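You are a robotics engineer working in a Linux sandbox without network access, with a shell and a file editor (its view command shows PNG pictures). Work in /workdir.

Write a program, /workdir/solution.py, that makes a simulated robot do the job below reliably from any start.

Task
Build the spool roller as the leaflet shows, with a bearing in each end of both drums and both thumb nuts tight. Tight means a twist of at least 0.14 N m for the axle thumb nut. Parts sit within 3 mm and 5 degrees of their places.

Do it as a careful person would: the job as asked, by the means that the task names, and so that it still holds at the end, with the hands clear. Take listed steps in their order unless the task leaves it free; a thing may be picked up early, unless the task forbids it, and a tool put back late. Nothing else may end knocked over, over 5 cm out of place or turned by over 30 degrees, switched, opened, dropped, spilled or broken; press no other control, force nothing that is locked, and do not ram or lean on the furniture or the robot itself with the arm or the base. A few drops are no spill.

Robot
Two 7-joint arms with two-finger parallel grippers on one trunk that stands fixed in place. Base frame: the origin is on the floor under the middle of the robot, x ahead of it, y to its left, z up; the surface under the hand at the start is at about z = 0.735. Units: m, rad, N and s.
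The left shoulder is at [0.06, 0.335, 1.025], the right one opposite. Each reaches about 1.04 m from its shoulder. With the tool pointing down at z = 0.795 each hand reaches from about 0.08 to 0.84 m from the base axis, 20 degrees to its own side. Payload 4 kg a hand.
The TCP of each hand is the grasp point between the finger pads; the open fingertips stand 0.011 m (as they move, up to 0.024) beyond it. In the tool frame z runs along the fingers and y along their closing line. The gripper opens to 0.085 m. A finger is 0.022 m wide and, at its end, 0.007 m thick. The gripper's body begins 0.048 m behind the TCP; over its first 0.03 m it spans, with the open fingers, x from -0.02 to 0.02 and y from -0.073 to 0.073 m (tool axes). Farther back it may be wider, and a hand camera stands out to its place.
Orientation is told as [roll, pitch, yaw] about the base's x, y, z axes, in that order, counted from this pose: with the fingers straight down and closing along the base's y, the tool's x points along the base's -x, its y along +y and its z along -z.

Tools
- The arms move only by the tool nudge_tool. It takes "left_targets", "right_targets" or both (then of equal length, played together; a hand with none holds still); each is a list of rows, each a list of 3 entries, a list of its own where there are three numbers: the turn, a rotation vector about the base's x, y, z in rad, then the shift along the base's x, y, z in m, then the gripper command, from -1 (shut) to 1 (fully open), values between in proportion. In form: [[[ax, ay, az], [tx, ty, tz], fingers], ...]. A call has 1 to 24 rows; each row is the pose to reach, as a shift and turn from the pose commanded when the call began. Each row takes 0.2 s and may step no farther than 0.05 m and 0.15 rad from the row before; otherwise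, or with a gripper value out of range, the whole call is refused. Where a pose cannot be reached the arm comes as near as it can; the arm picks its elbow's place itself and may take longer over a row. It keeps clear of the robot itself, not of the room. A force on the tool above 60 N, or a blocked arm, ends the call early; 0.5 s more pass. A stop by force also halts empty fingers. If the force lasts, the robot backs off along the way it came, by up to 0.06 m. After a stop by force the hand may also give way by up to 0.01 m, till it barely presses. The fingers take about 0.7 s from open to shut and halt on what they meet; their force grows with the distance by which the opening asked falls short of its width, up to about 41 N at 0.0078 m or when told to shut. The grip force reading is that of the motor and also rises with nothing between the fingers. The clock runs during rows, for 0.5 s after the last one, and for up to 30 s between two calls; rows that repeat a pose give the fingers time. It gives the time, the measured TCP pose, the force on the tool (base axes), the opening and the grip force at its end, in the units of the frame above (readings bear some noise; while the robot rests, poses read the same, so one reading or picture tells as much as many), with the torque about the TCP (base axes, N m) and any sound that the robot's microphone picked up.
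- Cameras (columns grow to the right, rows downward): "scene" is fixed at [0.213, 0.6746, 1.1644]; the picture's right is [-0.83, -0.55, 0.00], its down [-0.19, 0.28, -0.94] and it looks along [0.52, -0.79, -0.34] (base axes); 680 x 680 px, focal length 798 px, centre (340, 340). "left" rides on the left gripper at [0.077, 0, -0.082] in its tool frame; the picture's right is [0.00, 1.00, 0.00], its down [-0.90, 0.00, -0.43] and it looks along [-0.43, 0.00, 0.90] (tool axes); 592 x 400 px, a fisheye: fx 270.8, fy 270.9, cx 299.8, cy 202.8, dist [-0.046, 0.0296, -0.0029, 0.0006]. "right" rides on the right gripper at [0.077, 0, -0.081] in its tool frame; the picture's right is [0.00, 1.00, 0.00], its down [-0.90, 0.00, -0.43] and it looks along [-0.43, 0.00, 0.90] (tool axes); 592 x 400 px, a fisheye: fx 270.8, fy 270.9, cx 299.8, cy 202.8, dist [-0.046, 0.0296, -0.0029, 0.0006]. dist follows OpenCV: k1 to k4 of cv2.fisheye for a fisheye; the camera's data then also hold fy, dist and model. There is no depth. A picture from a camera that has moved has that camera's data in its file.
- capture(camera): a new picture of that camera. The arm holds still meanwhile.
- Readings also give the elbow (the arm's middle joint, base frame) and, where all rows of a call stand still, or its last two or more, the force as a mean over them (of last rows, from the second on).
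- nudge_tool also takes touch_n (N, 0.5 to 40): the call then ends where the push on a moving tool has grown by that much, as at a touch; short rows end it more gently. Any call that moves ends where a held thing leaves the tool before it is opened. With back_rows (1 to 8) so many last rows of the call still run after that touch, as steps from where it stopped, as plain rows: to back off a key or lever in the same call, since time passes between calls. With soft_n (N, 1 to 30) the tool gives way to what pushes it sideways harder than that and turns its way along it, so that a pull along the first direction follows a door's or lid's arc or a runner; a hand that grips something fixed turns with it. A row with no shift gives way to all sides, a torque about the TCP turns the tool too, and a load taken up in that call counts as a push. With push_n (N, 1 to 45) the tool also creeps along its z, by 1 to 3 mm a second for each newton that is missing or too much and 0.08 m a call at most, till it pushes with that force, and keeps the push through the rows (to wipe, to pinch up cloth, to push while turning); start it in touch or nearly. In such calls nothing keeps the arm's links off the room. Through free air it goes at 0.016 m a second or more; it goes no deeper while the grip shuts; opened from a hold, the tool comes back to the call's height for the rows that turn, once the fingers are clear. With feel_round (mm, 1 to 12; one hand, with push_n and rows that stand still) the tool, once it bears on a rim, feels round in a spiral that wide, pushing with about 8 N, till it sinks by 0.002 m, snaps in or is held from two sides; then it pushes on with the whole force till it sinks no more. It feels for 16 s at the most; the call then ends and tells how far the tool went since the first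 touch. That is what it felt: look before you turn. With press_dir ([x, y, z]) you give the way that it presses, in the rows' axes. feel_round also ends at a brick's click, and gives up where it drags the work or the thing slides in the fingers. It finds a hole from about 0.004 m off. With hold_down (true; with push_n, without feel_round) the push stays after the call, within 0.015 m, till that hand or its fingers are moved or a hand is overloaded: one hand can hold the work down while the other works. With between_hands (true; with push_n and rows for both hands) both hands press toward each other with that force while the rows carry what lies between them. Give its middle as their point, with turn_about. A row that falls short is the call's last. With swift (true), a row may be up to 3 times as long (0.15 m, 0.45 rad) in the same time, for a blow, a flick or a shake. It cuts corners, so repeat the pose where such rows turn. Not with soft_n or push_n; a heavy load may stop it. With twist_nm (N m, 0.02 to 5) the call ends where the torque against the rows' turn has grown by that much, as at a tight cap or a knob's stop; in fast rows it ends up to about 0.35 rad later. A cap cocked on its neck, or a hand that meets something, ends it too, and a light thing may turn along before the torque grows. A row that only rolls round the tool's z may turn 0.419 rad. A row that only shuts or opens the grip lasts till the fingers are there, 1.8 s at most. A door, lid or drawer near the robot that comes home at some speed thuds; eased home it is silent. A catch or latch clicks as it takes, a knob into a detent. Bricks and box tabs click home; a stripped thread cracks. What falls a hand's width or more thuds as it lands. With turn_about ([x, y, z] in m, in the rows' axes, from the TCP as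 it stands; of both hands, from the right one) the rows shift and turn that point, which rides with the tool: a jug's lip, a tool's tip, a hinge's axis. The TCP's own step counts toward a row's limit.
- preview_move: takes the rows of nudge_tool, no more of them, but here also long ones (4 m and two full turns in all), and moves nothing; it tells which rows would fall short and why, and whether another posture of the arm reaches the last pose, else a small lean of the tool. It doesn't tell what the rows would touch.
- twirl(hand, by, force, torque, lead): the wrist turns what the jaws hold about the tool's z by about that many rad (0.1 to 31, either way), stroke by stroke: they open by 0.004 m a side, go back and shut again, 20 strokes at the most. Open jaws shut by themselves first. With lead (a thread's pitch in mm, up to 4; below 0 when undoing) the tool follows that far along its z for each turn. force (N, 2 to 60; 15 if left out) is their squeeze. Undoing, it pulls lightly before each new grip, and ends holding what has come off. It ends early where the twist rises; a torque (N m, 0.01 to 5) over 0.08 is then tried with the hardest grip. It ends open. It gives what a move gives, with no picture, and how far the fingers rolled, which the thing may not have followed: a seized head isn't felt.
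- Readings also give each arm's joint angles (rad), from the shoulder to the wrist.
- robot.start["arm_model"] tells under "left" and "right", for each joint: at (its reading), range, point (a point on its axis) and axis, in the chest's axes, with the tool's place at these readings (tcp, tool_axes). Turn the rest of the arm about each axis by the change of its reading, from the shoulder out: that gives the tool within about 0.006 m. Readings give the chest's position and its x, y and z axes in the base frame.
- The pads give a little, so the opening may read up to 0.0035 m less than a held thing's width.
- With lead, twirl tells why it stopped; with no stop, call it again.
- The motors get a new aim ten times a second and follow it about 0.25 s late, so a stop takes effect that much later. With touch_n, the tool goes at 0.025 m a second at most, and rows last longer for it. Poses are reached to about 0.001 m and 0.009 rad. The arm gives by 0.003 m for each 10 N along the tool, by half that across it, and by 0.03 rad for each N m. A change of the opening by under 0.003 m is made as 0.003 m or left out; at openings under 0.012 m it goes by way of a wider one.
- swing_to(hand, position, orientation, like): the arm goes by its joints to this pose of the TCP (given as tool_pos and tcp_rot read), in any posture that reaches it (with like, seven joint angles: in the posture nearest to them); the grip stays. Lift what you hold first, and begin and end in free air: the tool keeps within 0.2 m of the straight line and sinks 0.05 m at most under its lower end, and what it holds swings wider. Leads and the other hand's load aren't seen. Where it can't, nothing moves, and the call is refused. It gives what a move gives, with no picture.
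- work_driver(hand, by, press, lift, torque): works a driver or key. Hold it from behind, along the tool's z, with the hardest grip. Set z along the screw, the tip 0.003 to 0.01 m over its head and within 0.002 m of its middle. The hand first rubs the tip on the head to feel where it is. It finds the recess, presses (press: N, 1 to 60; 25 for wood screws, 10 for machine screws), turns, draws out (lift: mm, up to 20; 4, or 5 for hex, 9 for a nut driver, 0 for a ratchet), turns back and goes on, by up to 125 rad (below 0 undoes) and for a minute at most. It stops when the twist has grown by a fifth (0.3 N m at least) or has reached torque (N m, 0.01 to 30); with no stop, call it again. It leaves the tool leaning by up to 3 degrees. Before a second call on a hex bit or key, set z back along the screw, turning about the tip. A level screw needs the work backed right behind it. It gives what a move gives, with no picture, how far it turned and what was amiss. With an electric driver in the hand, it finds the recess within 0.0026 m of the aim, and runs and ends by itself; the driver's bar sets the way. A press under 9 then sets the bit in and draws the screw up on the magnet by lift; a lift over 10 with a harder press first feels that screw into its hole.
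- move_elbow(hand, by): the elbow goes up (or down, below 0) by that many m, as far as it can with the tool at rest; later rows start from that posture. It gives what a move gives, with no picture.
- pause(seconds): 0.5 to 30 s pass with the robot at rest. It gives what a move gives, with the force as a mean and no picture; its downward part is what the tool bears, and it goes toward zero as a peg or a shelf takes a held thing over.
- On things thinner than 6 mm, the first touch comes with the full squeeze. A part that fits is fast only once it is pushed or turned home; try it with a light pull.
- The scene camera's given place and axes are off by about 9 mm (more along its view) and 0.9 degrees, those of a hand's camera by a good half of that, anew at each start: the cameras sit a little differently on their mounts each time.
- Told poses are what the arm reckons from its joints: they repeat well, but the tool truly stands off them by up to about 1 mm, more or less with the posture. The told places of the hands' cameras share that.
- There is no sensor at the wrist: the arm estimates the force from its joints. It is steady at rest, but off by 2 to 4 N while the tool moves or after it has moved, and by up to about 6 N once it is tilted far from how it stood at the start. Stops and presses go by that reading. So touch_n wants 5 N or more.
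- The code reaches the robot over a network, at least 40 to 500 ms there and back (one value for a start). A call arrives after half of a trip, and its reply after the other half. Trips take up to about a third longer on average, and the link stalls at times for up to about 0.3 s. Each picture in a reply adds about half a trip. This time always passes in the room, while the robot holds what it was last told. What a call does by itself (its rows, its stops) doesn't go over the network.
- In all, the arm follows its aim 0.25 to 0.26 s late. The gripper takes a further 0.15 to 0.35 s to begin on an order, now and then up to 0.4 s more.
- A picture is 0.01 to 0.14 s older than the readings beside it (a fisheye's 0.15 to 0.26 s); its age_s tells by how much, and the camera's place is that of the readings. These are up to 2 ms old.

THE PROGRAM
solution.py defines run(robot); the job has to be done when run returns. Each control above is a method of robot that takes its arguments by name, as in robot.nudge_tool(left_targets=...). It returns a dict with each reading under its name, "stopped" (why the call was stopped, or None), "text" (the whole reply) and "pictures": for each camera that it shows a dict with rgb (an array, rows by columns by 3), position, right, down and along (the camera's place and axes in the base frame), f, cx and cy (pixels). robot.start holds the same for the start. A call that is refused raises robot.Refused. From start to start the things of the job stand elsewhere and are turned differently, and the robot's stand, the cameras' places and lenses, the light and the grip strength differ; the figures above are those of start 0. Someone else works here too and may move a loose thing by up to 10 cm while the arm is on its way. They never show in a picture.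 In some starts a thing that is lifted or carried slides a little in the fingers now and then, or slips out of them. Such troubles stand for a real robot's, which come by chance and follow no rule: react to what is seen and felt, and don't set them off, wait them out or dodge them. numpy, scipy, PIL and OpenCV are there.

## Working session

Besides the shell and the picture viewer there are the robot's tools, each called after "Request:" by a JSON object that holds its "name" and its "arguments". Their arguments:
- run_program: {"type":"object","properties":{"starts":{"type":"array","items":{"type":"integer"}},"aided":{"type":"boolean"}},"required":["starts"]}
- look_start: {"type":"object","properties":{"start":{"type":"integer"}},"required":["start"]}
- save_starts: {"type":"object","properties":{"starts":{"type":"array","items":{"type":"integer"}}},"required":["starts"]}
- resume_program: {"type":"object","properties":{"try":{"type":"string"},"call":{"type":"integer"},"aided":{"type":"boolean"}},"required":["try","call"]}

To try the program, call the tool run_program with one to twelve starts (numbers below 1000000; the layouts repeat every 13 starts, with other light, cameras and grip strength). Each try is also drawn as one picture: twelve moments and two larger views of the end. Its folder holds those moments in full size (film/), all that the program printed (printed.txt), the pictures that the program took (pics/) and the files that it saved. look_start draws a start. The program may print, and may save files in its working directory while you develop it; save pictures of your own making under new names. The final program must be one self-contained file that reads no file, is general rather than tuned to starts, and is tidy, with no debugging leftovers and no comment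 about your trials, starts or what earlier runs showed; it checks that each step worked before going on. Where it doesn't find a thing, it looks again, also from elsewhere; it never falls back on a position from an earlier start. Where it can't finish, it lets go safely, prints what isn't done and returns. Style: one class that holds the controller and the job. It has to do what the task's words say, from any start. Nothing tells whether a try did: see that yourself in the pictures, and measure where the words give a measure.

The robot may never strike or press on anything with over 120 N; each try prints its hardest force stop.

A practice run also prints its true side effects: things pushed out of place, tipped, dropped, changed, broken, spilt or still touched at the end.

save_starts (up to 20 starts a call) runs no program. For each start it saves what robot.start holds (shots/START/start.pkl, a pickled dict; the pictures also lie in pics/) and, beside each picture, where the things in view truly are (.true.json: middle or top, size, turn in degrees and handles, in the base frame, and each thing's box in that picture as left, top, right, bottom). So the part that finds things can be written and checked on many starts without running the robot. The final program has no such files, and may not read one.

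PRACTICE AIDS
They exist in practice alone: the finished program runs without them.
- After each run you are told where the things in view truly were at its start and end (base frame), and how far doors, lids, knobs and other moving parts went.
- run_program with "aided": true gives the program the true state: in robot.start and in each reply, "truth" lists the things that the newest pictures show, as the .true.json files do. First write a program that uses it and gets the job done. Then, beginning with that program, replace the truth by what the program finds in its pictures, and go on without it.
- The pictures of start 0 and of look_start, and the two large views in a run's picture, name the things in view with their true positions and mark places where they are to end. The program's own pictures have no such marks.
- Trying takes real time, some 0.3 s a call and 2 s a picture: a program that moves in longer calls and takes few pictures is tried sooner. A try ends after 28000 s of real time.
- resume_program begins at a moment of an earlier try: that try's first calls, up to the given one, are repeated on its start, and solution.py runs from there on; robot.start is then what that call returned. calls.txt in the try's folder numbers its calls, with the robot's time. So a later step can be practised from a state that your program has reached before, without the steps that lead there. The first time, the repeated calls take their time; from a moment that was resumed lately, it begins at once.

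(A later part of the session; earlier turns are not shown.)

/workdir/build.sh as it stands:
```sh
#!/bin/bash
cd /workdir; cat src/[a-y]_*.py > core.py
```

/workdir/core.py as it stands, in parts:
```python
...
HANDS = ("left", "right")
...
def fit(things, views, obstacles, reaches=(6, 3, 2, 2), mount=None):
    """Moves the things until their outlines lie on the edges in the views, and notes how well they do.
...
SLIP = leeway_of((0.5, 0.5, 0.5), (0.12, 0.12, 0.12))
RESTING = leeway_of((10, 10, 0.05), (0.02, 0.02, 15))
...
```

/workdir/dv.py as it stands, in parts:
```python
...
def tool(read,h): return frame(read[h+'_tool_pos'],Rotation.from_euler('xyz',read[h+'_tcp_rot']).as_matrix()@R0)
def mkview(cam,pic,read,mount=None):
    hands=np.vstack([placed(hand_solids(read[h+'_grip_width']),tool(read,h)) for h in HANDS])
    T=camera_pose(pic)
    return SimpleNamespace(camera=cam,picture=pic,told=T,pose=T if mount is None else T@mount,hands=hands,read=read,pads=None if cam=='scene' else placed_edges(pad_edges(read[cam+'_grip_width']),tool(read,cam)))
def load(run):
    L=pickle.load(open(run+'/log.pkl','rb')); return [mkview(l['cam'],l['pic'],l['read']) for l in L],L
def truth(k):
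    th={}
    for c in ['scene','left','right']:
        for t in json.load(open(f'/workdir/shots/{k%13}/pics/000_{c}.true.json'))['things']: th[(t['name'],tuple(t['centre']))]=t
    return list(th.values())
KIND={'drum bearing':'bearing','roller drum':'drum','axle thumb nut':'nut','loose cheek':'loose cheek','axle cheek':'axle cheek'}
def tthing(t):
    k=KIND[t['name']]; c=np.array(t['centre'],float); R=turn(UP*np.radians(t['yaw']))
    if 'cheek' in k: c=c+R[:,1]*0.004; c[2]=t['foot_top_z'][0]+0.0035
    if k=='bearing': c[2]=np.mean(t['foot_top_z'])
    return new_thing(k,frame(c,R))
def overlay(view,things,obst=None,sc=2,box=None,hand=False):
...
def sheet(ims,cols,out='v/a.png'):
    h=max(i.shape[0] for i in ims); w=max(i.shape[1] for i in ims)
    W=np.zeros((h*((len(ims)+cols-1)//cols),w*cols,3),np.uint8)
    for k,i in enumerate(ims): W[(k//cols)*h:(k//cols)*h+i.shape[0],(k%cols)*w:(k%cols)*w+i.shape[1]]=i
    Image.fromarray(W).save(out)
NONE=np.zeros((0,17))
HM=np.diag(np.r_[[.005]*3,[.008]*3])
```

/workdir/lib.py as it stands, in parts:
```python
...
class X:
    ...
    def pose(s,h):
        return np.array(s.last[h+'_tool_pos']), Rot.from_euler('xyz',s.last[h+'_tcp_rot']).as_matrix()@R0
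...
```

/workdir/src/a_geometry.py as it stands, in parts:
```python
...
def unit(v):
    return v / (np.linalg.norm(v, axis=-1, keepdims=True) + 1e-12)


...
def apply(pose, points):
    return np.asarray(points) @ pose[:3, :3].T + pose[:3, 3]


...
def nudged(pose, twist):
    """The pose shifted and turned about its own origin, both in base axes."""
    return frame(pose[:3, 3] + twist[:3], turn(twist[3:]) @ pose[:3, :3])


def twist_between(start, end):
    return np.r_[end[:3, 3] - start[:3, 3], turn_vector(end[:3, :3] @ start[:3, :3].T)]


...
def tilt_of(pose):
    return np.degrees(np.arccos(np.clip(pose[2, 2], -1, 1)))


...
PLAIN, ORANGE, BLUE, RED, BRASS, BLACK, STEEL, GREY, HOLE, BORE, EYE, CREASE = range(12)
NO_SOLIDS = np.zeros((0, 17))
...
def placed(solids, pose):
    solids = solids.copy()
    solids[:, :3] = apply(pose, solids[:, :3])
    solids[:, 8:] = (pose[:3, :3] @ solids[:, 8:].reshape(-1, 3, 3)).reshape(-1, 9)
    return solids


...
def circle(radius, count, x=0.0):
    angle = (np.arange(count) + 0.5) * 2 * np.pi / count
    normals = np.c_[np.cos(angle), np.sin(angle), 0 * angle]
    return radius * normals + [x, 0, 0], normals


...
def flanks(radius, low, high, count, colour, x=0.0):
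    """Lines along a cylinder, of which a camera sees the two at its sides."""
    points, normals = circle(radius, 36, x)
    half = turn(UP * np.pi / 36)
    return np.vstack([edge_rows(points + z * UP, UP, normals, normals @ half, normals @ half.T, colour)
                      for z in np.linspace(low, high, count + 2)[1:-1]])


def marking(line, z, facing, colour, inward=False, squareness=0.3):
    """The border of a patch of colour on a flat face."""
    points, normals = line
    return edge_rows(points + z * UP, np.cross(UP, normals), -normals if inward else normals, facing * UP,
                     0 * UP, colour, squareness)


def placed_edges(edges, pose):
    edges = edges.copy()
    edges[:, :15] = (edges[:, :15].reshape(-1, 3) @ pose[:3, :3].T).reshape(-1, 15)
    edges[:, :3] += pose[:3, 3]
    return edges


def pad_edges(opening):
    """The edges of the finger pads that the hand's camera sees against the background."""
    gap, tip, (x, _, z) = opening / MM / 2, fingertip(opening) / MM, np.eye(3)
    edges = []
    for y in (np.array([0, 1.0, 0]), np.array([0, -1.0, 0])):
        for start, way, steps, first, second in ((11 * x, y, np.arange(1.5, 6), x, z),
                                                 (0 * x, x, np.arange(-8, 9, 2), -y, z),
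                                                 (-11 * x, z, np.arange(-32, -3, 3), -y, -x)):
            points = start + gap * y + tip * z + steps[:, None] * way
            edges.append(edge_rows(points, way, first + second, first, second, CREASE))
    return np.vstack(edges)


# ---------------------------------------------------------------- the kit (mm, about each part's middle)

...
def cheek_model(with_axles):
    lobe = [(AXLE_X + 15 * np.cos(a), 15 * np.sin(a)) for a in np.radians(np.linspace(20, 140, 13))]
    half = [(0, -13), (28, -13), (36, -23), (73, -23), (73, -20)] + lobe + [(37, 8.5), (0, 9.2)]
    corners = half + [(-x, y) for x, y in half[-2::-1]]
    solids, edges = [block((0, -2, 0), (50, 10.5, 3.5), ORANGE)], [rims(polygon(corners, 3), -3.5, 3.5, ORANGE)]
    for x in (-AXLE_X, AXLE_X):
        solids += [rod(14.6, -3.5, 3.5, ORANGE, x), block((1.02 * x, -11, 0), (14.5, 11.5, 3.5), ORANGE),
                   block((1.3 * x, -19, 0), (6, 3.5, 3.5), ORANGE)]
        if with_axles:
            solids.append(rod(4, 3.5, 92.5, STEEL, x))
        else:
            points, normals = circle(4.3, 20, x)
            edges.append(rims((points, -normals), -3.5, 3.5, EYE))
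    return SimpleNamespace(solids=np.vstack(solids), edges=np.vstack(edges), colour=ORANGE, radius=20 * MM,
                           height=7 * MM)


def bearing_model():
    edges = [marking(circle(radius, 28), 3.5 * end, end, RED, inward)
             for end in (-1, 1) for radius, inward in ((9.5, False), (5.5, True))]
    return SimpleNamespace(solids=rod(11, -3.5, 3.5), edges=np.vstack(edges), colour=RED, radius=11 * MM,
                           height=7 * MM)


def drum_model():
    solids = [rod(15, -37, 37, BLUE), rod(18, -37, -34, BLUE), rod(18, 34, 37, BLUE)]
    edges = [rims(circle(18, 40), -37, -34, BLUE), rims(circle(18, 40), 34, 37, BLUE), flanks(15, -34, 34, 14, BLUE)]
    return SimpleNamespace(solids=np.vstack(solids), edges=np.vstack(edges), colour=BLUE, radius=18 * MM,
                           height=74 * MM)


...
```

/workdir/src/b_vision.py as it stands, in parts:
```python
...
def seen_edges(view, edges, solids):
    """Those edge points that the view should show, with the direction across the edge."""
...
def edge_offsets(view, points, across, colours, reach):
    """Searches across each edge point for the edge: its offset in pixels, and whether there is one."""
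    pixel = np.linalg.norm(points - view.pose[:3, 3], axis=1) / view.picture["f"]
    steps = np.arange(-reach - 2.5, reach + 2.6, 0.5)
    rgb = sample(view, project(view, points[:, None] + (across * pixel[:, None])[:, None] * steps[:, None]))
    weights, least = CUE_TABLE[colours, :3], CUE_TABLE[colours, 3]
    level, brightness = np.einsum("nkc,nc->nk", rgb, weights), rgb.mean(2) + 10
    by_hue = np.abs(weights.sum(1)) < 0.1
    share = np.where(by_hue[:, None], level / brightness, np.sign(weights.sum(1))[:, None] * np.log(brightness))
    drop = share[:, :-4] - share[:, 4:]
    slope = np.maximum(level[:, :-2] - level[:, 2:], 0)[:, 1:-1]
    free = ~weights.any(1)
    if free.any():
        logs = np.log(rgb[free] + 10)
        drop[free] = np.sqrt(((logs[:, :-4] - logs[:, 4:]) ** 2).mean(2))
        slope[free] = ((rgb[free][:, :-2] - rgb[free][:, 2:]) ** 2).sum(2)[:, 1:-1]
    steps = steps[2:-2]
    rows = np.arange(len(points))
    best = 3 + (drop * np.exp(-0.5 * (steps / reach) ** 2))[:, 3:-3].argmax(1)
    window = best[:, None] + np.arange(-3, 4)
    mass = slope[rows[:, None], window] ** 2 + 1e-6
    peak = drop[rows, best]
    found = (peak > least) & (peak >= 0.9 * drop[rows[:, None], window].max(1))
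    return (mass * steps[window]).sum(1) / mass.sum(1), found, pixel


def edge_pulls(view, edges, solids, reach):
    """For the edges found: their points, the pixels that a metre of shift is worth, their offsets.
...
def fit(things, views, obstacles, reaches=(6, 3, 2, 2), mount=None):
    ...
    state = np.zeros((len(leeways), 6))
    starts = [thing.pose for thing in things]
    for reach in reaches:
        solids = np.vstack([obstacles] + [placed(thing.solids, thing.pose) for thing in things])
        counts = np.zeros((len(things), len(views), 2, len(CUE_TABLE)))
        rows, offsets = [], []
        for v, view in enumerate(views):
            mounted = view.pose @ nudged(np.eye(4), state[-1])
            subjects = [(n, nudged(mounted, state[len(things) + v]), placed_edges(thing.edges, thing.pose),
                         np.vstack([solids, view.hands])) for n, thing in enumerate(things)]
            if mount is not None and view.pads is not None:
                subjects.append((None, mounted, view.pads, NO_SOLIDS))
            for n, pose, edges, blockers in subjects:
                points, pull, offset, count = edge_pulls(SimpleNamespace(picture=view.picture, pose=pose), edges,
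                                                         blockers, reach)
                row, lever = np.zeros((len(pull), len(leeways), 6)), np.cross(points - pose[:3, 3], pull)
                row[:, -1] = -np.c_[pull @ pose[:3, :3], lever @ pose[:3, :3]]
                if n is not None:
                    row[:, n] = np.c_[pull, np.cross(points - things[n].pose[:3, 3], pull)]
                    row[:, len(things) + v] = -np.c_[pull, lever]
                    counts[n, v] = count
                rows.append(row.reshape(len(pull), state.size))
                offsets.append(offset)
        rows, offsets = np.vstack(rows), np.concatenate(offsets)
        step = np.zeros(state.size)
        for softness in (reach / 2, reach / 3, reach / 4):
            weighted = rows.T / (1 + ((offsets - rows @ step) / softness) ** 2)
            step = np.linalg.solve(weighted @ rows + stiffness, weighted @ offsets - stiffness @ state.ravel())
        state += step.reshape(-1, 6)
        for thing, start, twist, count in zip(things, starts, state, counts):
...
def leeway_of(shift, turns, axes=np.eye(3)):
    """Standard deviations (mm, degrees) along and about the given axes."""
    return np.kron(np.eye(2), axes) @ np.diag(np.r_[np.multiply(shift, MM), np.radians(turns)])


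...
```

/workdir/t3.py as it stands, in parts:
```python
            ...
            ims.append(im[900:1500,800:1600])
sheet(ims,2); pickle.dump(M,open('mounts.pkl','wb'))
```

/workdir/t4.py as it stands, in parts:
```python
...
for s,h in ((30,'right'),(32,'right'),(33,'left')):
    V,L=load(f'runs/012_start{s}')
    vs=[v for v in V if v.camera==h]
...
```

View /workdir/v/a.png

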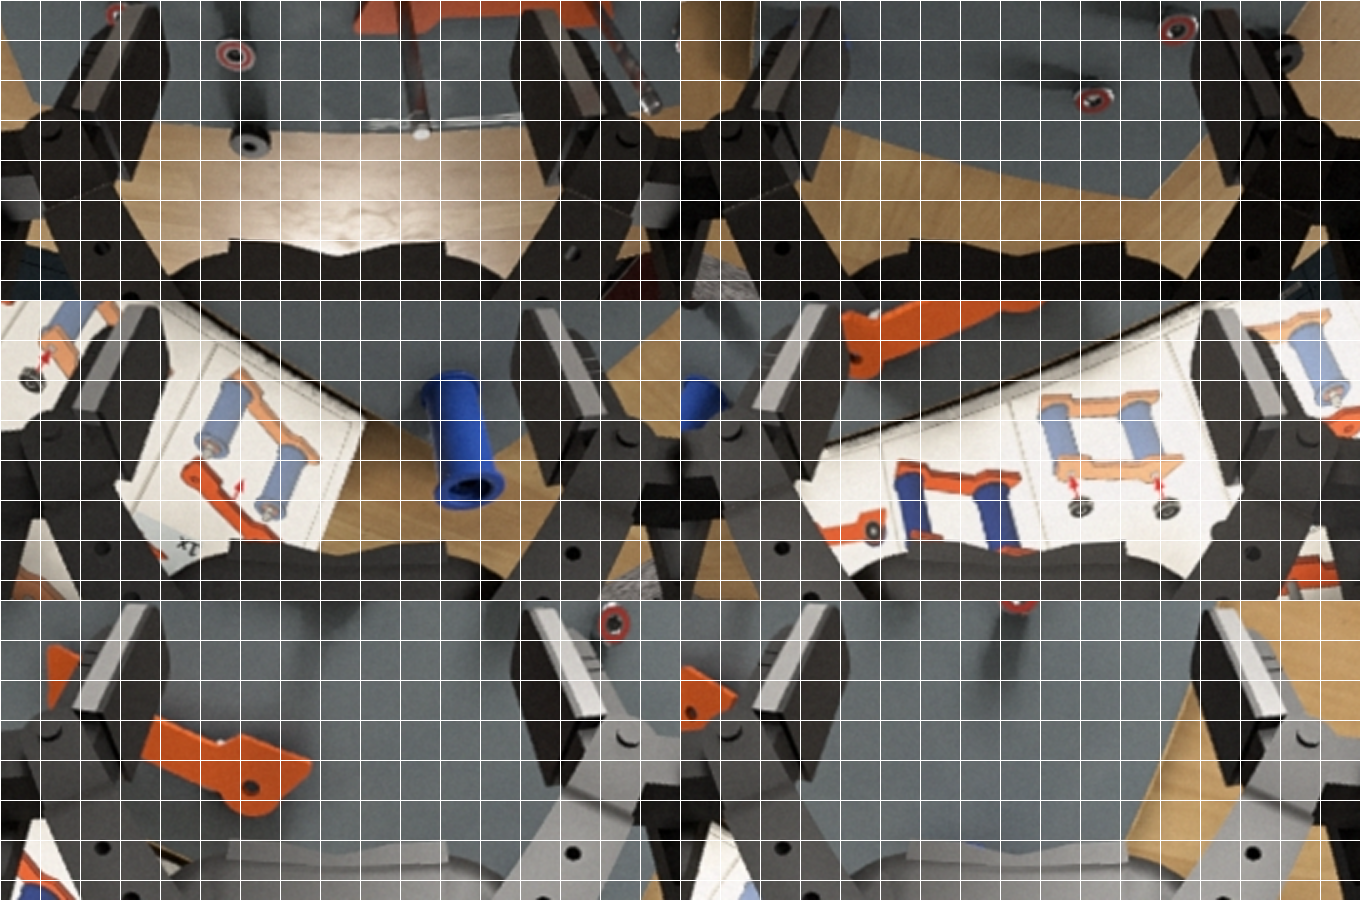

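```bash
cd /workdir; cat > t5.py <<'E'
from dv import *
S0=core.SLIP.copy()
for s in (26,27,30,32,33,37):
    V,L=load(f'runs/012_start{s}')
    for h in HANDS:
        out=[]
        for mode in 'AB':
            vs=[v for v in V if v.camera==h]
            rel=np.linalg.inv(tool(vs[2].read,h))@vs[2].told
            for v in vs: v.pads=None; v.pose=v.told if mode=='A' else tool(v.read,h)@rel
            tt=[t for t in truth(s) if t['name'] in KIND and 'nut' not in t['name']]
            T=[tthing(t) for t in tt]; T0=[t.pose.copy() for t in T]
            core.SLIP=S0*0.01
            m=fit(T,vs,NONE,(20,12,8,5,3,2,2),HM)
            O=[]
            for v in vs:
                v.pose=v.pose@m
                for t in T: O.append(edge_pulls(v,placed_edges(t.edges,t.pose),np.vstack([v.hands]+[placed(t.solids,t.pose) for t in T]),2)[2])
            O=np.concatenate(O); a=[(t.pose-p)[:2,3]*1e3 for t,p in zip(T,T0) if t.kind=='axle cheek'][0]
            out.append('%s std %.3f  cheek off %s'%(mode,O.std(),np.round(a,1)))
        # world-frame offset between the two
        from scipy.optimize import least_squares
        f=lambda x:np.concatenate([twist_between(nudged(tool(v.read,h),x[6:]*1e-3)@rel@nudged(np.eye(4),x[:6]*1e-3),v.told)*1e3 for v in vs])
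        r=least_squares(f,np.zeros(12))
        print(s,h,out,np.round(r.x[6:],1),np.round(r.fun.reshape(-1,6).std(0),2))
E
python t5.py
```

```text
26 left ['A std 0.438  cheek off [0.7 1.2]', 'B std 0.441  cheek off [0.7 1. ]'] [-0.  -0.2  0.2  2.7 -0.3  0.1] [0.18 0.17 0.14 0.58 0.58 0.54]
26 right ['A std 0.471  cheek off [-1.4  1.3]', 'B std 0.458  cheek off [-0.5  0.5]'] [-0.7  0.3 -0.5  2.5 -0.   0.1] [0.14 0.2  0.11 0.4  0.67 0.26]
27 left ['A std 0.405  cheek off [0.3 0.2]', 'B std 0.413  cheek off [-0.2 -0.4]'] [ 0.   0.4 -0.   1.3 -1.8 -1.4] [0.13 0.16 0.13 0.65 0.56 0.45]
27 right ['A std 0.434  cheek off [0.8 0.2]', 'B std 0.461  cheek off [-0.1 -0. ]'] [ 0.8  0.1 -0.2 -0.1 -1.4  0.2] [0.14 0.1  0.15 0.46 0.32 0.77]
30 left ['A std 0.396  cheek off [0.6 0.1]', 'B std 0.411  cheek off [-0.1  0.3]'] [ 0.5  0.2  0.  -1.5 -0.5  0.6] [0.07 0.18 0.2  0.31 0.55 0.7 ]
30 right ['A std 0.397  cheek off [ 1.7 -0.9]', 'B std 0.418  cheek off [1. 0.]'] [ 0.7 -0.6 -0.2 -1.5 -0.9  1.2] [0.16 0.13 0.09 0.17 0.27 0.42]
32 left ['A std 0.436  cheek off [-0.4  0.1]', 'B std 0.435  cheek off [-0.3 -0. ]'] [ 0.2  0.2  0.  -0.8  1.7 -0.5] [0.18 0.12 0.15 0.74 0.52 0.39]
32 right ['A std 0.413  cheek off [ 0.  -0.1]', 'B std 0.392  cheek off [-0.2  0.8]'] [ 0.5 -0.7 -0.4 -0.6  1.7 -0.4] [0.14 0.12 0.11 0.44 0.61 0.67]
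33 left ['A std 0.423  cheek off [ 0.7 -0.7]', 'B std 0.416  cheek off [ 0.6 -1.2]'] [0.1 0.6 0.4 0.3 0.5 2. ] [0.15 0.06 0.11 0.27 0.29 0.65]
33 right ['A std 0.417  cheek off [ 0.7 -0.3]', 'B std 0.428  cheek off [-0.  -0.2]'] [ 0.8 -0.2 -0.7  0.4  0.7  1.4] [0.25 0.2  0.15 1.13 1.27 0.34]
37 left ['A std 0.445  cheek off [ 1.3 -1.5]', 'B std 0.450  cheek off [ 1.3 -0.9]'] [-0.2 -0.4  0.1 -1.   0.7  3.4] [0.12 0.13 0.09 0.39 0.35 0.71]
37 right ['A std 0.378  cheek off [-1.   0.5]', 'B std 0.350  cheek off [-0.   0.5]'] [-0.8  0.3 -0.4 -1.4  0.4  2.4] [0.11 0.11 0.09 0.45 0.32 0.62]
```

```bash
cd /workdir; python - <<'E'
s=open('dv.py').read()
s=s.replace("""    L=pickle.load(open(run+'/log.pkl','rb')); return [mkview(l['cam'],l['pic'],l['read']) for l in L],L""","""    L=pickle.load(open(run+'/log.pkl','rb')); V=[mkview(l['cam'],l['pic'],l['read']) for l in L]
    for h in HANDS:
        vs=[v for v in V if v.camera==h]
        if vs: rel=np.linalg.inv(tool(vs[0].read,h))@vs[0].told
        for v in vs: v.pose=v.told=tool(v.read,h)@rel
    return V,L""")
open('dv.py','w').write(s)
E
cat > t6.py <<'E'
from dv import *
import warnings; warnings.simplefilter('ignore')
M={}; PADS=[]; OBS={}
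for s in (26,27,30,32,33,37):
    V,L=load(f'runs/012_start{s}')
    for h in HANDS:
        vs=[v for v in V if v.camera==h]
        pads=[v.pads for v in vs]
        for v in vs: v.pads=None
        tt=[t for t in truth(s) if t['name'] in KIND and 'nut' not in t['name']]
        T=[tthing(t) for t in tt]
        m=fit(T,vs,NONE,(20,12,8,5,3,2,2),HM); M[s,h]=m
        for v,p in zip(vs,pads): v.pose=v.told@m; v.pads=p
        r={}
        for v in vs:
            P,A,C=seen_edges(v,v.pads,NONE); o,f,px=edge_offsets(v,P,A,C,7); o=np.where(f,o*px*1e3,np.nan)
            if len(o)==48: r.setdefault(round(v.read[h+'_grip_width'],2),[]).append([np.nanmedian(o[a:b]) for a,b in((0,5),(24,29),(5,14),(29,38),(14,24),(38,48))])
        print(s,h,{k:np.round(np.nanmedian(x,0),2).tolist() for k,x in r.items()})
        for v in vs:
            w=SimpleNamespace(**vars(v)); w.pads=None
            T2=[SimpleNamespace(**vars(t)) for t in T]
            for t in T2: t.leeway=RESTING*1e-3
            w.pose=w.pose@fit(T2,[w],NONE,(3,2,2),HM*0.3)
            solids=np.vstack([v.hands]+[placed(t.solids,t.pose) for t in T])
            for t in T:
                P,pull,o,_=edge_pulls(w,placed_edges(t.edges,t.pose),solids,3)
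                px=1/np.linalg.norm(pull,axis=1); loc=apply(np.linalg.inv(t.pose),P)*1e3
                OBS.setdefault(t.kind,[]).append(np.c_[loc,o,px*1e3,unit(pull)@t.pose[:3,:3]])
pickle.dump(M,open('mounts.pkl','wb'))
O=np.vstack(OBS['axle cheek']+OBS['loose cheek']); O=O[O[:,4]<1.1]
key=np.round(np.c_[np.abs(O[:,0]),O[:,1]],1)
for k in sorted(set(map(tuple,key)),key=lambda k:np.arctan2(k[1]+5,k[0])):
    q=O[(key==k).all(1)]; 
    print(k,' '.join('%s n%d %.2f'%(n,len(z),np.median(z[:,3]*z[:,4])) for n,z in(('top',q[q[:,2]>0]),('bot',q[q[:,2]<0]))))
for kind in('bearing','drum'):
    O=np.vstack(OBS[kind]); O=O[O[:,4]<1.1]; key=np.round(np.c_[np.hypot(O[:,0],O[:,1]),np.where(np.abs(O[:,2])>33.9,O[:,2],0)],1)
    for k in sorted(set(map(tuple,key))):
        q=O[(key==k).all(1)]; print(kind,k,len(q),'%.2f mm %.2f px'%(np.median(q[:,3]*q[:,4]),np.median(q[:,3])))
E
python t6.py | sed 's/np.float64//g'
```

```text
26 left {0.09: [-2.41, -2.31, -0.51, -0.19, -0.27, 0.05], 0.05: [-2.41, -2.17, -0.23, 0.03, -0.16, 0.18]}
26 right {0.09: [-1.99, -1.98, -0.17, 0.19, -0.37, 0.11], 0.05: [-1.81, -1.84, -0.1, 0.22, -0.28, 0.18]}
27 left {0.09: [-2.37, -2.25, -0.49, -0.37, -0.33, -0.19], 0.05: [-2.26, -2.13, -0.11, -0.03, -0.06, -0.04]}
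27 right {0.09: [-1.8, -2.11, -0.64, 0.05, -0.85, 0.14], 0.05: [-1.87, -2.14, -0.31, 0.3, -0.55, 0.35]}
30 left {0.09: [-2.32, -2.14, -0.7, -0.12, -0.56, 0.12], 0.05: [-1.99, -2.01, -0.38, 0.18, -0.31, 0.32]}
30 right {0.09: [-1.81, -1.59, -0.27, 0.53, -0.44, 0.37], 0.05: [-1.77, -1.56, -0.23, 0.66, -0.37, 0.55]}
32 left {0.09: [-2.11, -2.1, -0.46, -0.27, -0.38, -0.19], 0.05: [-2.06, -2.14, -0.21, -0.08, -0.22, -0.04]}
32 right {0.09: [-2.02, -1.98, -0.51, 0.18, -0.66, 0.27], 0.05: [-1.68, -1.96, -0.39, 0.29, -0.49, 0.33]}
33 left {0.09: [-1.47, -1.44, 0.04, 0.5, -0.3, 0.07], 0.05: [-1.02, -1.73, -0.04, 0.36, -0.33, 0.13]}
33 right {0.09: [-2.11, -2.09, -0.39, 0.29, -0.42, 0.37], 0.05: [-1.57, -1.78, -0.44, 0.07, -0.56, 0.16]}
37 left {0.09: [-1.29, -1.15, 0.45, 0.73, -0.24, 0.05]}
37 right {0.09: [-1.82, -1.92, -0.47, 0.11, -0.56, 0.18]}
((1.6), (-13.0)) top n90 0.14 bot n171 0.30
((4.7), (-13.0)) top n90 0.08 bot n171 0.32
((7.8), (-13.0)) top n90 0.09 bot n171 0.32
((10.9), (-13.0)) top n90 0.14 bot n170 0.31
((14.0), (-13.0)) top n84 0.10 bot n170 0.29
((37.5), (-23.0)) top n78 -0.06 bot n179 0.10
((35.0), (-21.8)) top n42 -0.08 bot n76 0.12
((35.0), (-21.7)) top n29 -0.11 bot n111 -0.00
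((17.1), (-13.0)) top n78 0.13 bot n171 0.31
((40.6), (-23.0)) top n76 0.07 bot n179 0.26
((33.0), (-19.3)) top n9 0.06 bot n53 0.15
((33.0), (-19.2)) top n62 0.01 bot n135 0.15
((43.7), (-23.0)) top n74 0.07 bot n178 0.27
((20.2), (-13.0)) top n76 0.18 bot n174 0.28
((46.8), (-23.0)) top n75 0.08 bot n178 0.28
((31.0), (-16.8)) top n31 0.01 bot n96 0.16
((31.0), (-16.7)) top n31 0.10 bot n89 0.11
((49.9), (-23.0)) top n73 0.08 bot n177 0.27
((23.3), (-13.0)) top n73 0.19 bot n174 0.25
((53.0), (-23.0)) top n73 0.11 bot n175 0.27
((56.0), (-23.0)) top n74 0.09 bot n175 0.28
((29.0), (-14.3)) top n5 0.23 bot n28 0.09
((29.0), (-14.2)) top n40 0.29 bot n148 0.17
((59.1), (-23.0)) top n77 0.06 bot n175 0.26
((26.4), (-13.0)) top n61 0.36 bot n173 0.24
((62.2), (-23.0)) top n79 0.07 bot n171 0.26
((65.3), (-23.0)) top n86 0.10 bot n168 0.25
((68.4), (-23.0)) top n85 0.06 bot n162 0.19
((71.5), (-23.0)) top n86 -0.14 bot n162 -0.13
((73.0), (-21.5)) top n163 -0.17 bot n84 -0.36
((72.5), (-18.6)) top n185 0.45 bot n60 0.08
((71.5), (-15.8)) top n183 0.55 bot n60 0.31
((70.5), (-13.0)) top n178 0.38 bot n60 0.21
((69.5), (-10.2)) top n170 0.19 bot n60 0.07
((68.5), (-7.4)) top n159 -0.00 bot n60 -0.08
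((67.6), (-4.6)) top n157 -0.20 bot n60 -0.38
((50.7), (-4.2)) top n51 0.80 bot n0 nan
((49.3), (-4.2)) top n55 0.69 bot n0 nan
((52.0), (-3.8)) top n57 0.78 bot n0 nan
((48.0), (-3.8)) top n60 0.79 bot n0 nan
((53.0), (-3.0)) top n48 0.70 bot n0 nan
((47.0), (-3.0)) top n48 0.64 bot n0 nan
((66.6), (-1.9)) top n158 -0.34 bot n59 -0.60
((53.8), (-2.0)) top n50 0.83 bot n0 nan
((46.2), (-2.0)) top n47 0.68 bot n0 nan
((54.2), (-0.7)) top n28 0.63 bot n0 nan
((65.6), (0.9)) top n175 -0.20 bot n58 -0.47
((45.8), (-0.7)) top n36 0.69 bot n0 nan
((54.2), (0.7)) top n14 0.49 bot n0 nan
((45.8), (0.7)) top n27 0.78 bot n0 nan
((53.8), (2.0)) top n10 0.61 bot n0 nan
((64.6), (3.7)) top n172 0.17 bot n58 -0.14
((53.0), (3.0)) top n5 0.73 bot n0 nan
((46.2), (2.0)) top n17 0.84 bot n0 nan
((52.0), (3.8)) top n2 0.25 bot n0 nan
((47.0), (3.0)) top n14 0.99 bot n0 nan
((63.5), (6.3)) top n162 0.24 bot n53 0.00
((50.7), (4.2)) top n3 0.35 bot n0 nan
((48.0), (3.8)) top n8 0.92 bot n0 nan
((49.3), (4.2)) top n4 0.62 bot n0 nan
((62.2), (8.6)) top n158 0.26 bot n51 0.15
((60.6), (10.6)) top n156 0.26 bot n48 0.18
((58.6), (12.2)) top n172 0.29 bot n48 0.16
((56.3), (13.5)) top n180 0.30 bot n46 0.15
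((53.9), (14.4)) top n186 0.34 bot n50 0.07
((37.8), (9.1)) top n144 0.70 bot n63 0.27
((35.5), (8.5)) top n149 0.47 bot n79 0.27
((51.3), (14.9)) top n160 0.32 bot n74 0.07
((39.4), (10.6)) top n136 0.51 bot n68 -0.02
((48.7), (14.9)) top n146 0.35 bot n81 0.02
((41.4), (12.2)) top n136 0.47 bot n78 -0.03
((32.4), (8.6)) top n157 0.41 bot n80 0.18
((46.1), (14.4)) top n130 0.38 bot n81 -0.05
((43.7), (13.5)) top n137 0.44 bot n74 -0.06
((29.3), (8.6)) top n155 0.54 bot n80 0.27
((26.2), (8.7)) top n156 0.68 bot n80 0.43
((23.1), (8.8)) top n159 0.71 bot n79 0.38
((20.0), (8.8)) top n158 0.63 bot n81 0.37
((17.0), (8.9)) top n159 0.62 bot n81 0.33
((13.9), (8.9)) top n160 0.55 bot n82 0.26
((10.8), (9.0)) top n159 0.51 bot n82 0.23
((7.7), (9.1)) top n156 0.46 bot n82 0.21
((4.6), (9.1)) top n157 0.38 bot n82 0.09
((1.5), (9.2)) top n157 0.36 bot n82 -0.03
bearing ((5.5), (0.0)) 5687 -0.18 mm -0.20 px
bearing ((9.5), (0.0)) 5738 -0.06 mm -0.06 px
drum ((15.0), (0.0)) 1015 -0.15 mm -0.16 px
drum ((18.0), (-37.0)) 794 -0.34 mm -0.35 px
drum ((18.0), (-34.0)) 292 -0.34 mm -0.34 px
drum ((18.0), (34.0)) 438 -0.30 mm -0.34 px
drum ((18.0), (37.0)) 1005 -0.37 mm -0.40 px
```

```bash
cd /workdir; python - <<'E'
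s=open('src/a_geometry.py').read()
a=s.index('def pad_edges'); b=s.index('# ---------------------------------------------------------------- the kit')
s=s[:a]+s[b:]
s=s.replace("np.linspace(20, 140, 13)","np.linspace(15, 142, 13)").replace("""    half = [(0, -13), (28, -13), (36, -23), (73, -23), (73, -20)] + lobe + [(37, 8.5), (0, 9.2)]""","""    half = [(0, -13), (28, -13), (36, -23), (72.6, -23), (72.9, -18.5), (66, -2)] + lobe + [(36, 8.7), (0, 9.3)]""")
s=s.replace("(5.5, True)","(5.6, True)")
s=s.replace("""flanks(15, -34, 34, 14, BLUE)]""","""flanks(15, -34, 34, 14, BLUE)]
    edges += [marking(circle(6.5, 20), -30 * end, end, BORE, squareness=0.992) for end in (-1, 1)]""")
open('src/a_geometry.py','w').write(s)
s=open('src/b_vision.py').read()
s=s.replace("""            subjects = [(n, nudged(mounted, state[len(things) + v]), placed_edges(thing.edges, thing.pose),
                         np.vstack([solids, view.hands])) for n, thing in enumerate(things)]
            if mount is not None and view.pads is not None:
                subjects.append((None, mounted, view.pads, NO_SOLIDS))
            for n, pose, edges, blockers in subjects:
                points, pull, offset, count = edge_pulls(SimpleNamespace(picture=view.picture, pose=pose), edges,
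                                                         blockers, reach)
                row, lever = np.zeros((len(pull), len(leeways), 6)), np.cross(points - pose[:3, 3], pull)
                row[:, -1] = -np.c_[pull @ pose[:3, :3], lever @ pose[:3, :3]]
                if n is not None:
                    row[:, n] = np.c_[pull, np.cross(points - things[n].pose[:3, 3], pull)]
                    row[:, len(things) + v] = -np.c_[pull, lever]
                    counts[n, v] = count
""","""            slipped = SimpleNamespace(picture=view.picture, pose=nudged(mounted, state[len(things) + v]))
            eye, axes, blockers = slipped.pose[:3, 3], slipped.pose[:3, :3], np.vstack([solids, view.hands])
            for n, thing in enumerate(things):
                points, pull, offset, counts[n, v] = edge_pulls(slipped, placed_edges(thing.edges, thing.pose),
                                                                blockers, reach)
                row, lever = np.zeros((len(pull), len(leeways), 6)), np.cross(points - eye, pull)
                row[:, n] = np.c_[pull, np.cross(points - thing.pose[:3, 3], pull)]
                row[:, len(things) + v] = -np.c_[pull, lever]
                row[:, -1] = -np.c_[pull @ axes, lever @ axes]
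""")
s=s.replace("""    return (mass * steps[window]).sum(1) / mass.sum(1), found, pixel""","""    glow = 0.25 * np.isin(colours, (ORANGE, EYE)) - 0.3 * (colours == BLUE)
    return (mass * steps[window]).sum(1) / mass.sum(1) - glow, found, pixel""")
open('src/b_vision.py','w').write(s)
s=open('dv.py').read()
s=s.replace(",pads=None if cam=='scene' else placed_edges(pad_edges(read[cam+'_grip_width']),tool(read,cam)))",")")
open('dv.py','w').write(s)
E
./build.sh; cat > t7.py <<'E'
from dv import *
V=[];L=[]
for r in('003','005','006','007','008'):
    v,l=load(f'runs/{r}_start10'); V+=v; L+=l
    for i,x in enumerate(v): x.tag=(r,i); x.truth=l[i]['truth']
rel=np.linalg.inv(tool(V[0].read,'left'))@V[0].told
for v in V:
    if v.camera=='left': v.pose=v.told=tool(v.read,'left')@rel
get=lambda r,i:[v for v in V if v.tag==(r,i)][0]
vs=[get('003',i) for i in(0,2,3,4)]+[get('006',28),get('006',27)]
T=[tthing(t) for t in truth(10) if t['name'] in('loose cheek','axle cheek')]
for t in T: t.leeway=RESTING*0.1
m=fit(T,vs[:4],NONE,(12,8,5,3,2,2),HM); print(twist_between(np.eye(4),m)*1e3)
for v in V:
    if v.camera=='left': v.pose=v.told@m
ims=[]
for v in V:
    if v.camera!='left' or v.read['left_finger_force']<10: continue
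    tl=tool(v.read,'left'); P=apply(tl,[0,0,0.019])
    c=[t for t in v.truth if t['name'] in KIND and np.linalg.norm(np.array(t['centre'])-P)<0.02]
    if not c: continue
    t=tthing(c[0]); 
    if t.kind=='loose cheek': t.pose[2,3]=c[0]['centre'][2]
    T0=t.pose.copy(); t.leeway=leeway_of((3,1,3),(1,5,1),tl[:3,:3])
    fit([t],[v],NONE,(6,3,2,2))
    print(v.tag,t.kind,'d',np.round(twist_between(T0,t.pose)[:3]*1e3,1),'tilt %.1f (%s)'%(tilt_of(t.pose),c[0]['tilt']),'match %.2f'%t.match,'tool',np.round(apply(np.linalg.inv(tl),t.pose[:3,3])*1e3,1),t.expected.sum(0)[[BORE,EYE]],t.matched.sum(0)[[BORE,EYE]].round())
    if t.kind!='bearing' or len(ims)<3: ims.append(overlay(v,[t],sc=3,box=(220,130,400,400)))
sheet(ims[:8],4)
E
python t7.py
```

```text
[-4.2545  0.8559 -1.5986 -8.3905 -5.6531 -3.312 ]
('003', 6) bearing d [-0.   0.8 -3.9] tilt 0.8 (3) match 0.59 tool [-5.9 -0.4 22. ] [0. 0.] [0. 0.]
('003', 7) bearing d [-1.1  0.8 -3.3] tilt 1.1 (3) match 0.60 tool [-5.7 -0.5 21.6] [0. 0.] [0. 0.]
('003', 8) bearing d [-0.4  1.6 -4.2] tilt 0.8 (3) match 0.55 tool [-6.3 -0.3 22.5] [0. 0.] [0. 0.]
('003', 10) bearing d [-0.8  0.7 -4.6] tilt 1.0 (3) match 0.56 tool [-6.3 -0.4 22.4] [0. 0.] [0. 0.]
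('005', 3) bearing d [-0.6  0.5 -3.1] tilt 0.5 (0) match 0.59 tool [-5.8 -0.2 21.1] [0. 0.] [0. 0.]
('005', 4) bearing d [-0.   0.5 -2.9] tilt 0.4 (0) match 0.60 tool [-5.6 -0.2 21. ] [0. 0.] [0. 0.]
('005', 5) bearing d [-0.6  0.2 -3.3] tilt 0.9 (0) match 0.59 tool [-5.9 -0.2 21.3] [0. 0.] [0. 0.]
('005', 6) bearing d [-0.6  0.2 -3.9] tilt 0.2 (0) match 0.56 tool [-6.1 -0.3 21.8] [0. 0.] [0. 0.]
('005', 7) bearing d [-0.1  0.9 -3.7] tilt 0.9 (0) match 0.55 tool [-6.3 -0.2 21.8] [0. 0.] [0. 0.]
('005', 8) bearing d [ 0.1  0.8 -3.6] tilt 0.4 (0) match 0.58 tool [-6.  -0.3 21.5] [0. 0.] [0. 0.]
('005', 9) bearing d [-0.6  0.4 -3.2] tilt 1.1 (0) match 0.59 tool [-5.7 -0.3 20.9] [0. 0.] [0. 0.]
('005', 10) bearing d [-0.2  0.9 -4.9] tilt 1.3 (0) match 0.55 tool [-6.5 -0.2 22.1] [0. 0.] [0. 0.]
('005', 11) bearing d [-0.1  0.1 -2.7] tilt 0.5 (0) match 0.34 tool [-4.9 -0.6 20.8] [0. 0.] [0. 0.]
('005', 18) drum d [-0.4  0.8 -1. ] tilt 0.5 (1) match 0.62 tool [-10.3  -0.2  24.9] [20.  0.] [2. 0.]
('005', 19) drum d [ 0.1  0.5 -1.3] tilt 0.9 (1) match 0.74 tool [-10.   -0.4  25.3] [20.  0.] [9. 0.]
('005', 20) drum d [ 0.1  0.6 -0.9] tilt 0.8 (1) match 0.73 tool [-10.   -0.3  25.2] [20.  0.] [8. 0.]
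('005', 22) drum d [-1.6  0.8 -0.7] tilt 2.8 (1) match 0.70 tool [-11.6  -0.6  23.8] [20.  0.] [9. 0.]
('005', 23) drum d [-0.4 -0.5 -0.6] tilt 2.0 (1) match 0.73 tool [-10.7   0.6  24.6] [20.  0.] [9. 0.]
('006', 1) bearing d [-0.4  0.7 -3.2] tilt 0.9 (1) match 0.63 tool [-5.2 -0.2 21. ] [0. 0.] [0. 0.]
('006', 2) bearing d [-0.5  0.2 -3.8] tilt 0.7 (1) match 0.60 tool [-5.5 -0.1 21.6] [0. 0.] [0. 0.]
('006', 3) bearing d [-0.9  0.3 -2.2] tilt 0.0 (1) match 0.30 tool [-4.9 -0.1 20.2] [0. 0.] [0. 0.]
('006', 10) drum d [ 0.6  0.2 -0.8] tilt 0.3 (0) match 0.69 tool [-11.2  -0.7  25.1] [20.  0.] [6. 0.]
('006', 11) drum d [ 0.4  0.2 -1. ] tilt 0.6 (1) match 0.68 tool [-11.5  -0.4  24.8] [20.  0.] [6. 0.]
('006', 17) bearing d [-0.9  0.3 -3.3] tilt 0.4 (0) match 0.62 tool [-4.7 -0.3 21.4] [0. 0.] [0. 0.]
('006', 18) bearing d [-0.7  0.4 -2.6] tilt 0.8 (0) match 0.62 tool [-4.6 -0.3 21. ] [0. 0.] [0. 0.]
('006', 19) bearing d [-0.6  0.4 -3.1] tilt 0.8 (0) match 0.62 tool [-4.7 -0.4 21.2] [0. 0.] [0. 0.]
('006', 31) loose cheek d [ 1.3 -0.1  0.4] tilt 0.9 (0) match 0.77 tool [-3.3 -2.7 19.8] [ 0. 10.] [0. 5.]
('006', 32) loose cheek d [ 1.2  0.1 -1.9] tilt 0.9 (0) match 0.90 tool [-4.8 -2.5 21.2] [0. 9.] [0. 9.]
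('006', 33) loose cheek d [ 0.6  0.6 -2.1] tilt 0.7 (0) match 0.89 tool [-4.6 -2.5 21.1] [ 0. 10.] [ 0. 10.]
('007', 3) loose cheek d [ 0.7  0.6 -0.2] tilt 1.0 (0) match 0.78 tool [-3.5 -2.7 19.5] [ 0. 10.] [0. 8.]
('007', 4) loose cheek d [ 0.5  0.5 -0.3] tilt 0.9 (0) match 0.83 tool [-3.5 -2.7 19.4] [ 0. 10.] [ 0. 10.]
('007', 5) loose cheek d [ 0.5  0.5 -0.4] tilt 0.9 (0) match 0.78 tool [-3.5 -2.7 19.4] [ 0. 10.] [0. 8.]
('007', 6) loose cheek d [ 0.9  0.3 -0.1] tilt 0.9 (0) match 0.81 tool [-3.5 -2.7 19.3] [ 0. 10.] [0. 7.]
('008', 0) loose cheek d [0.9 0.1 0.8] tilt 2.0 (1) match 0.74 tool [-3.  -2.3 18.5] [ 0. 10.] [0. 7.]
('008', 1) loose cheek d [ 0.3  0.6 -0.2] tilt 1.3 (1) match 0.72 tool [-3.5 -2.7 19.3] [ 0. 10.] [0. 8.]
('008', 2) loose cheek d [ 0.7  1.1 -1.2] tilt 0.6 (1) match 0.80 tool [-4.8 -2.6 19.7] [0. 9.] [0. 9.]
```

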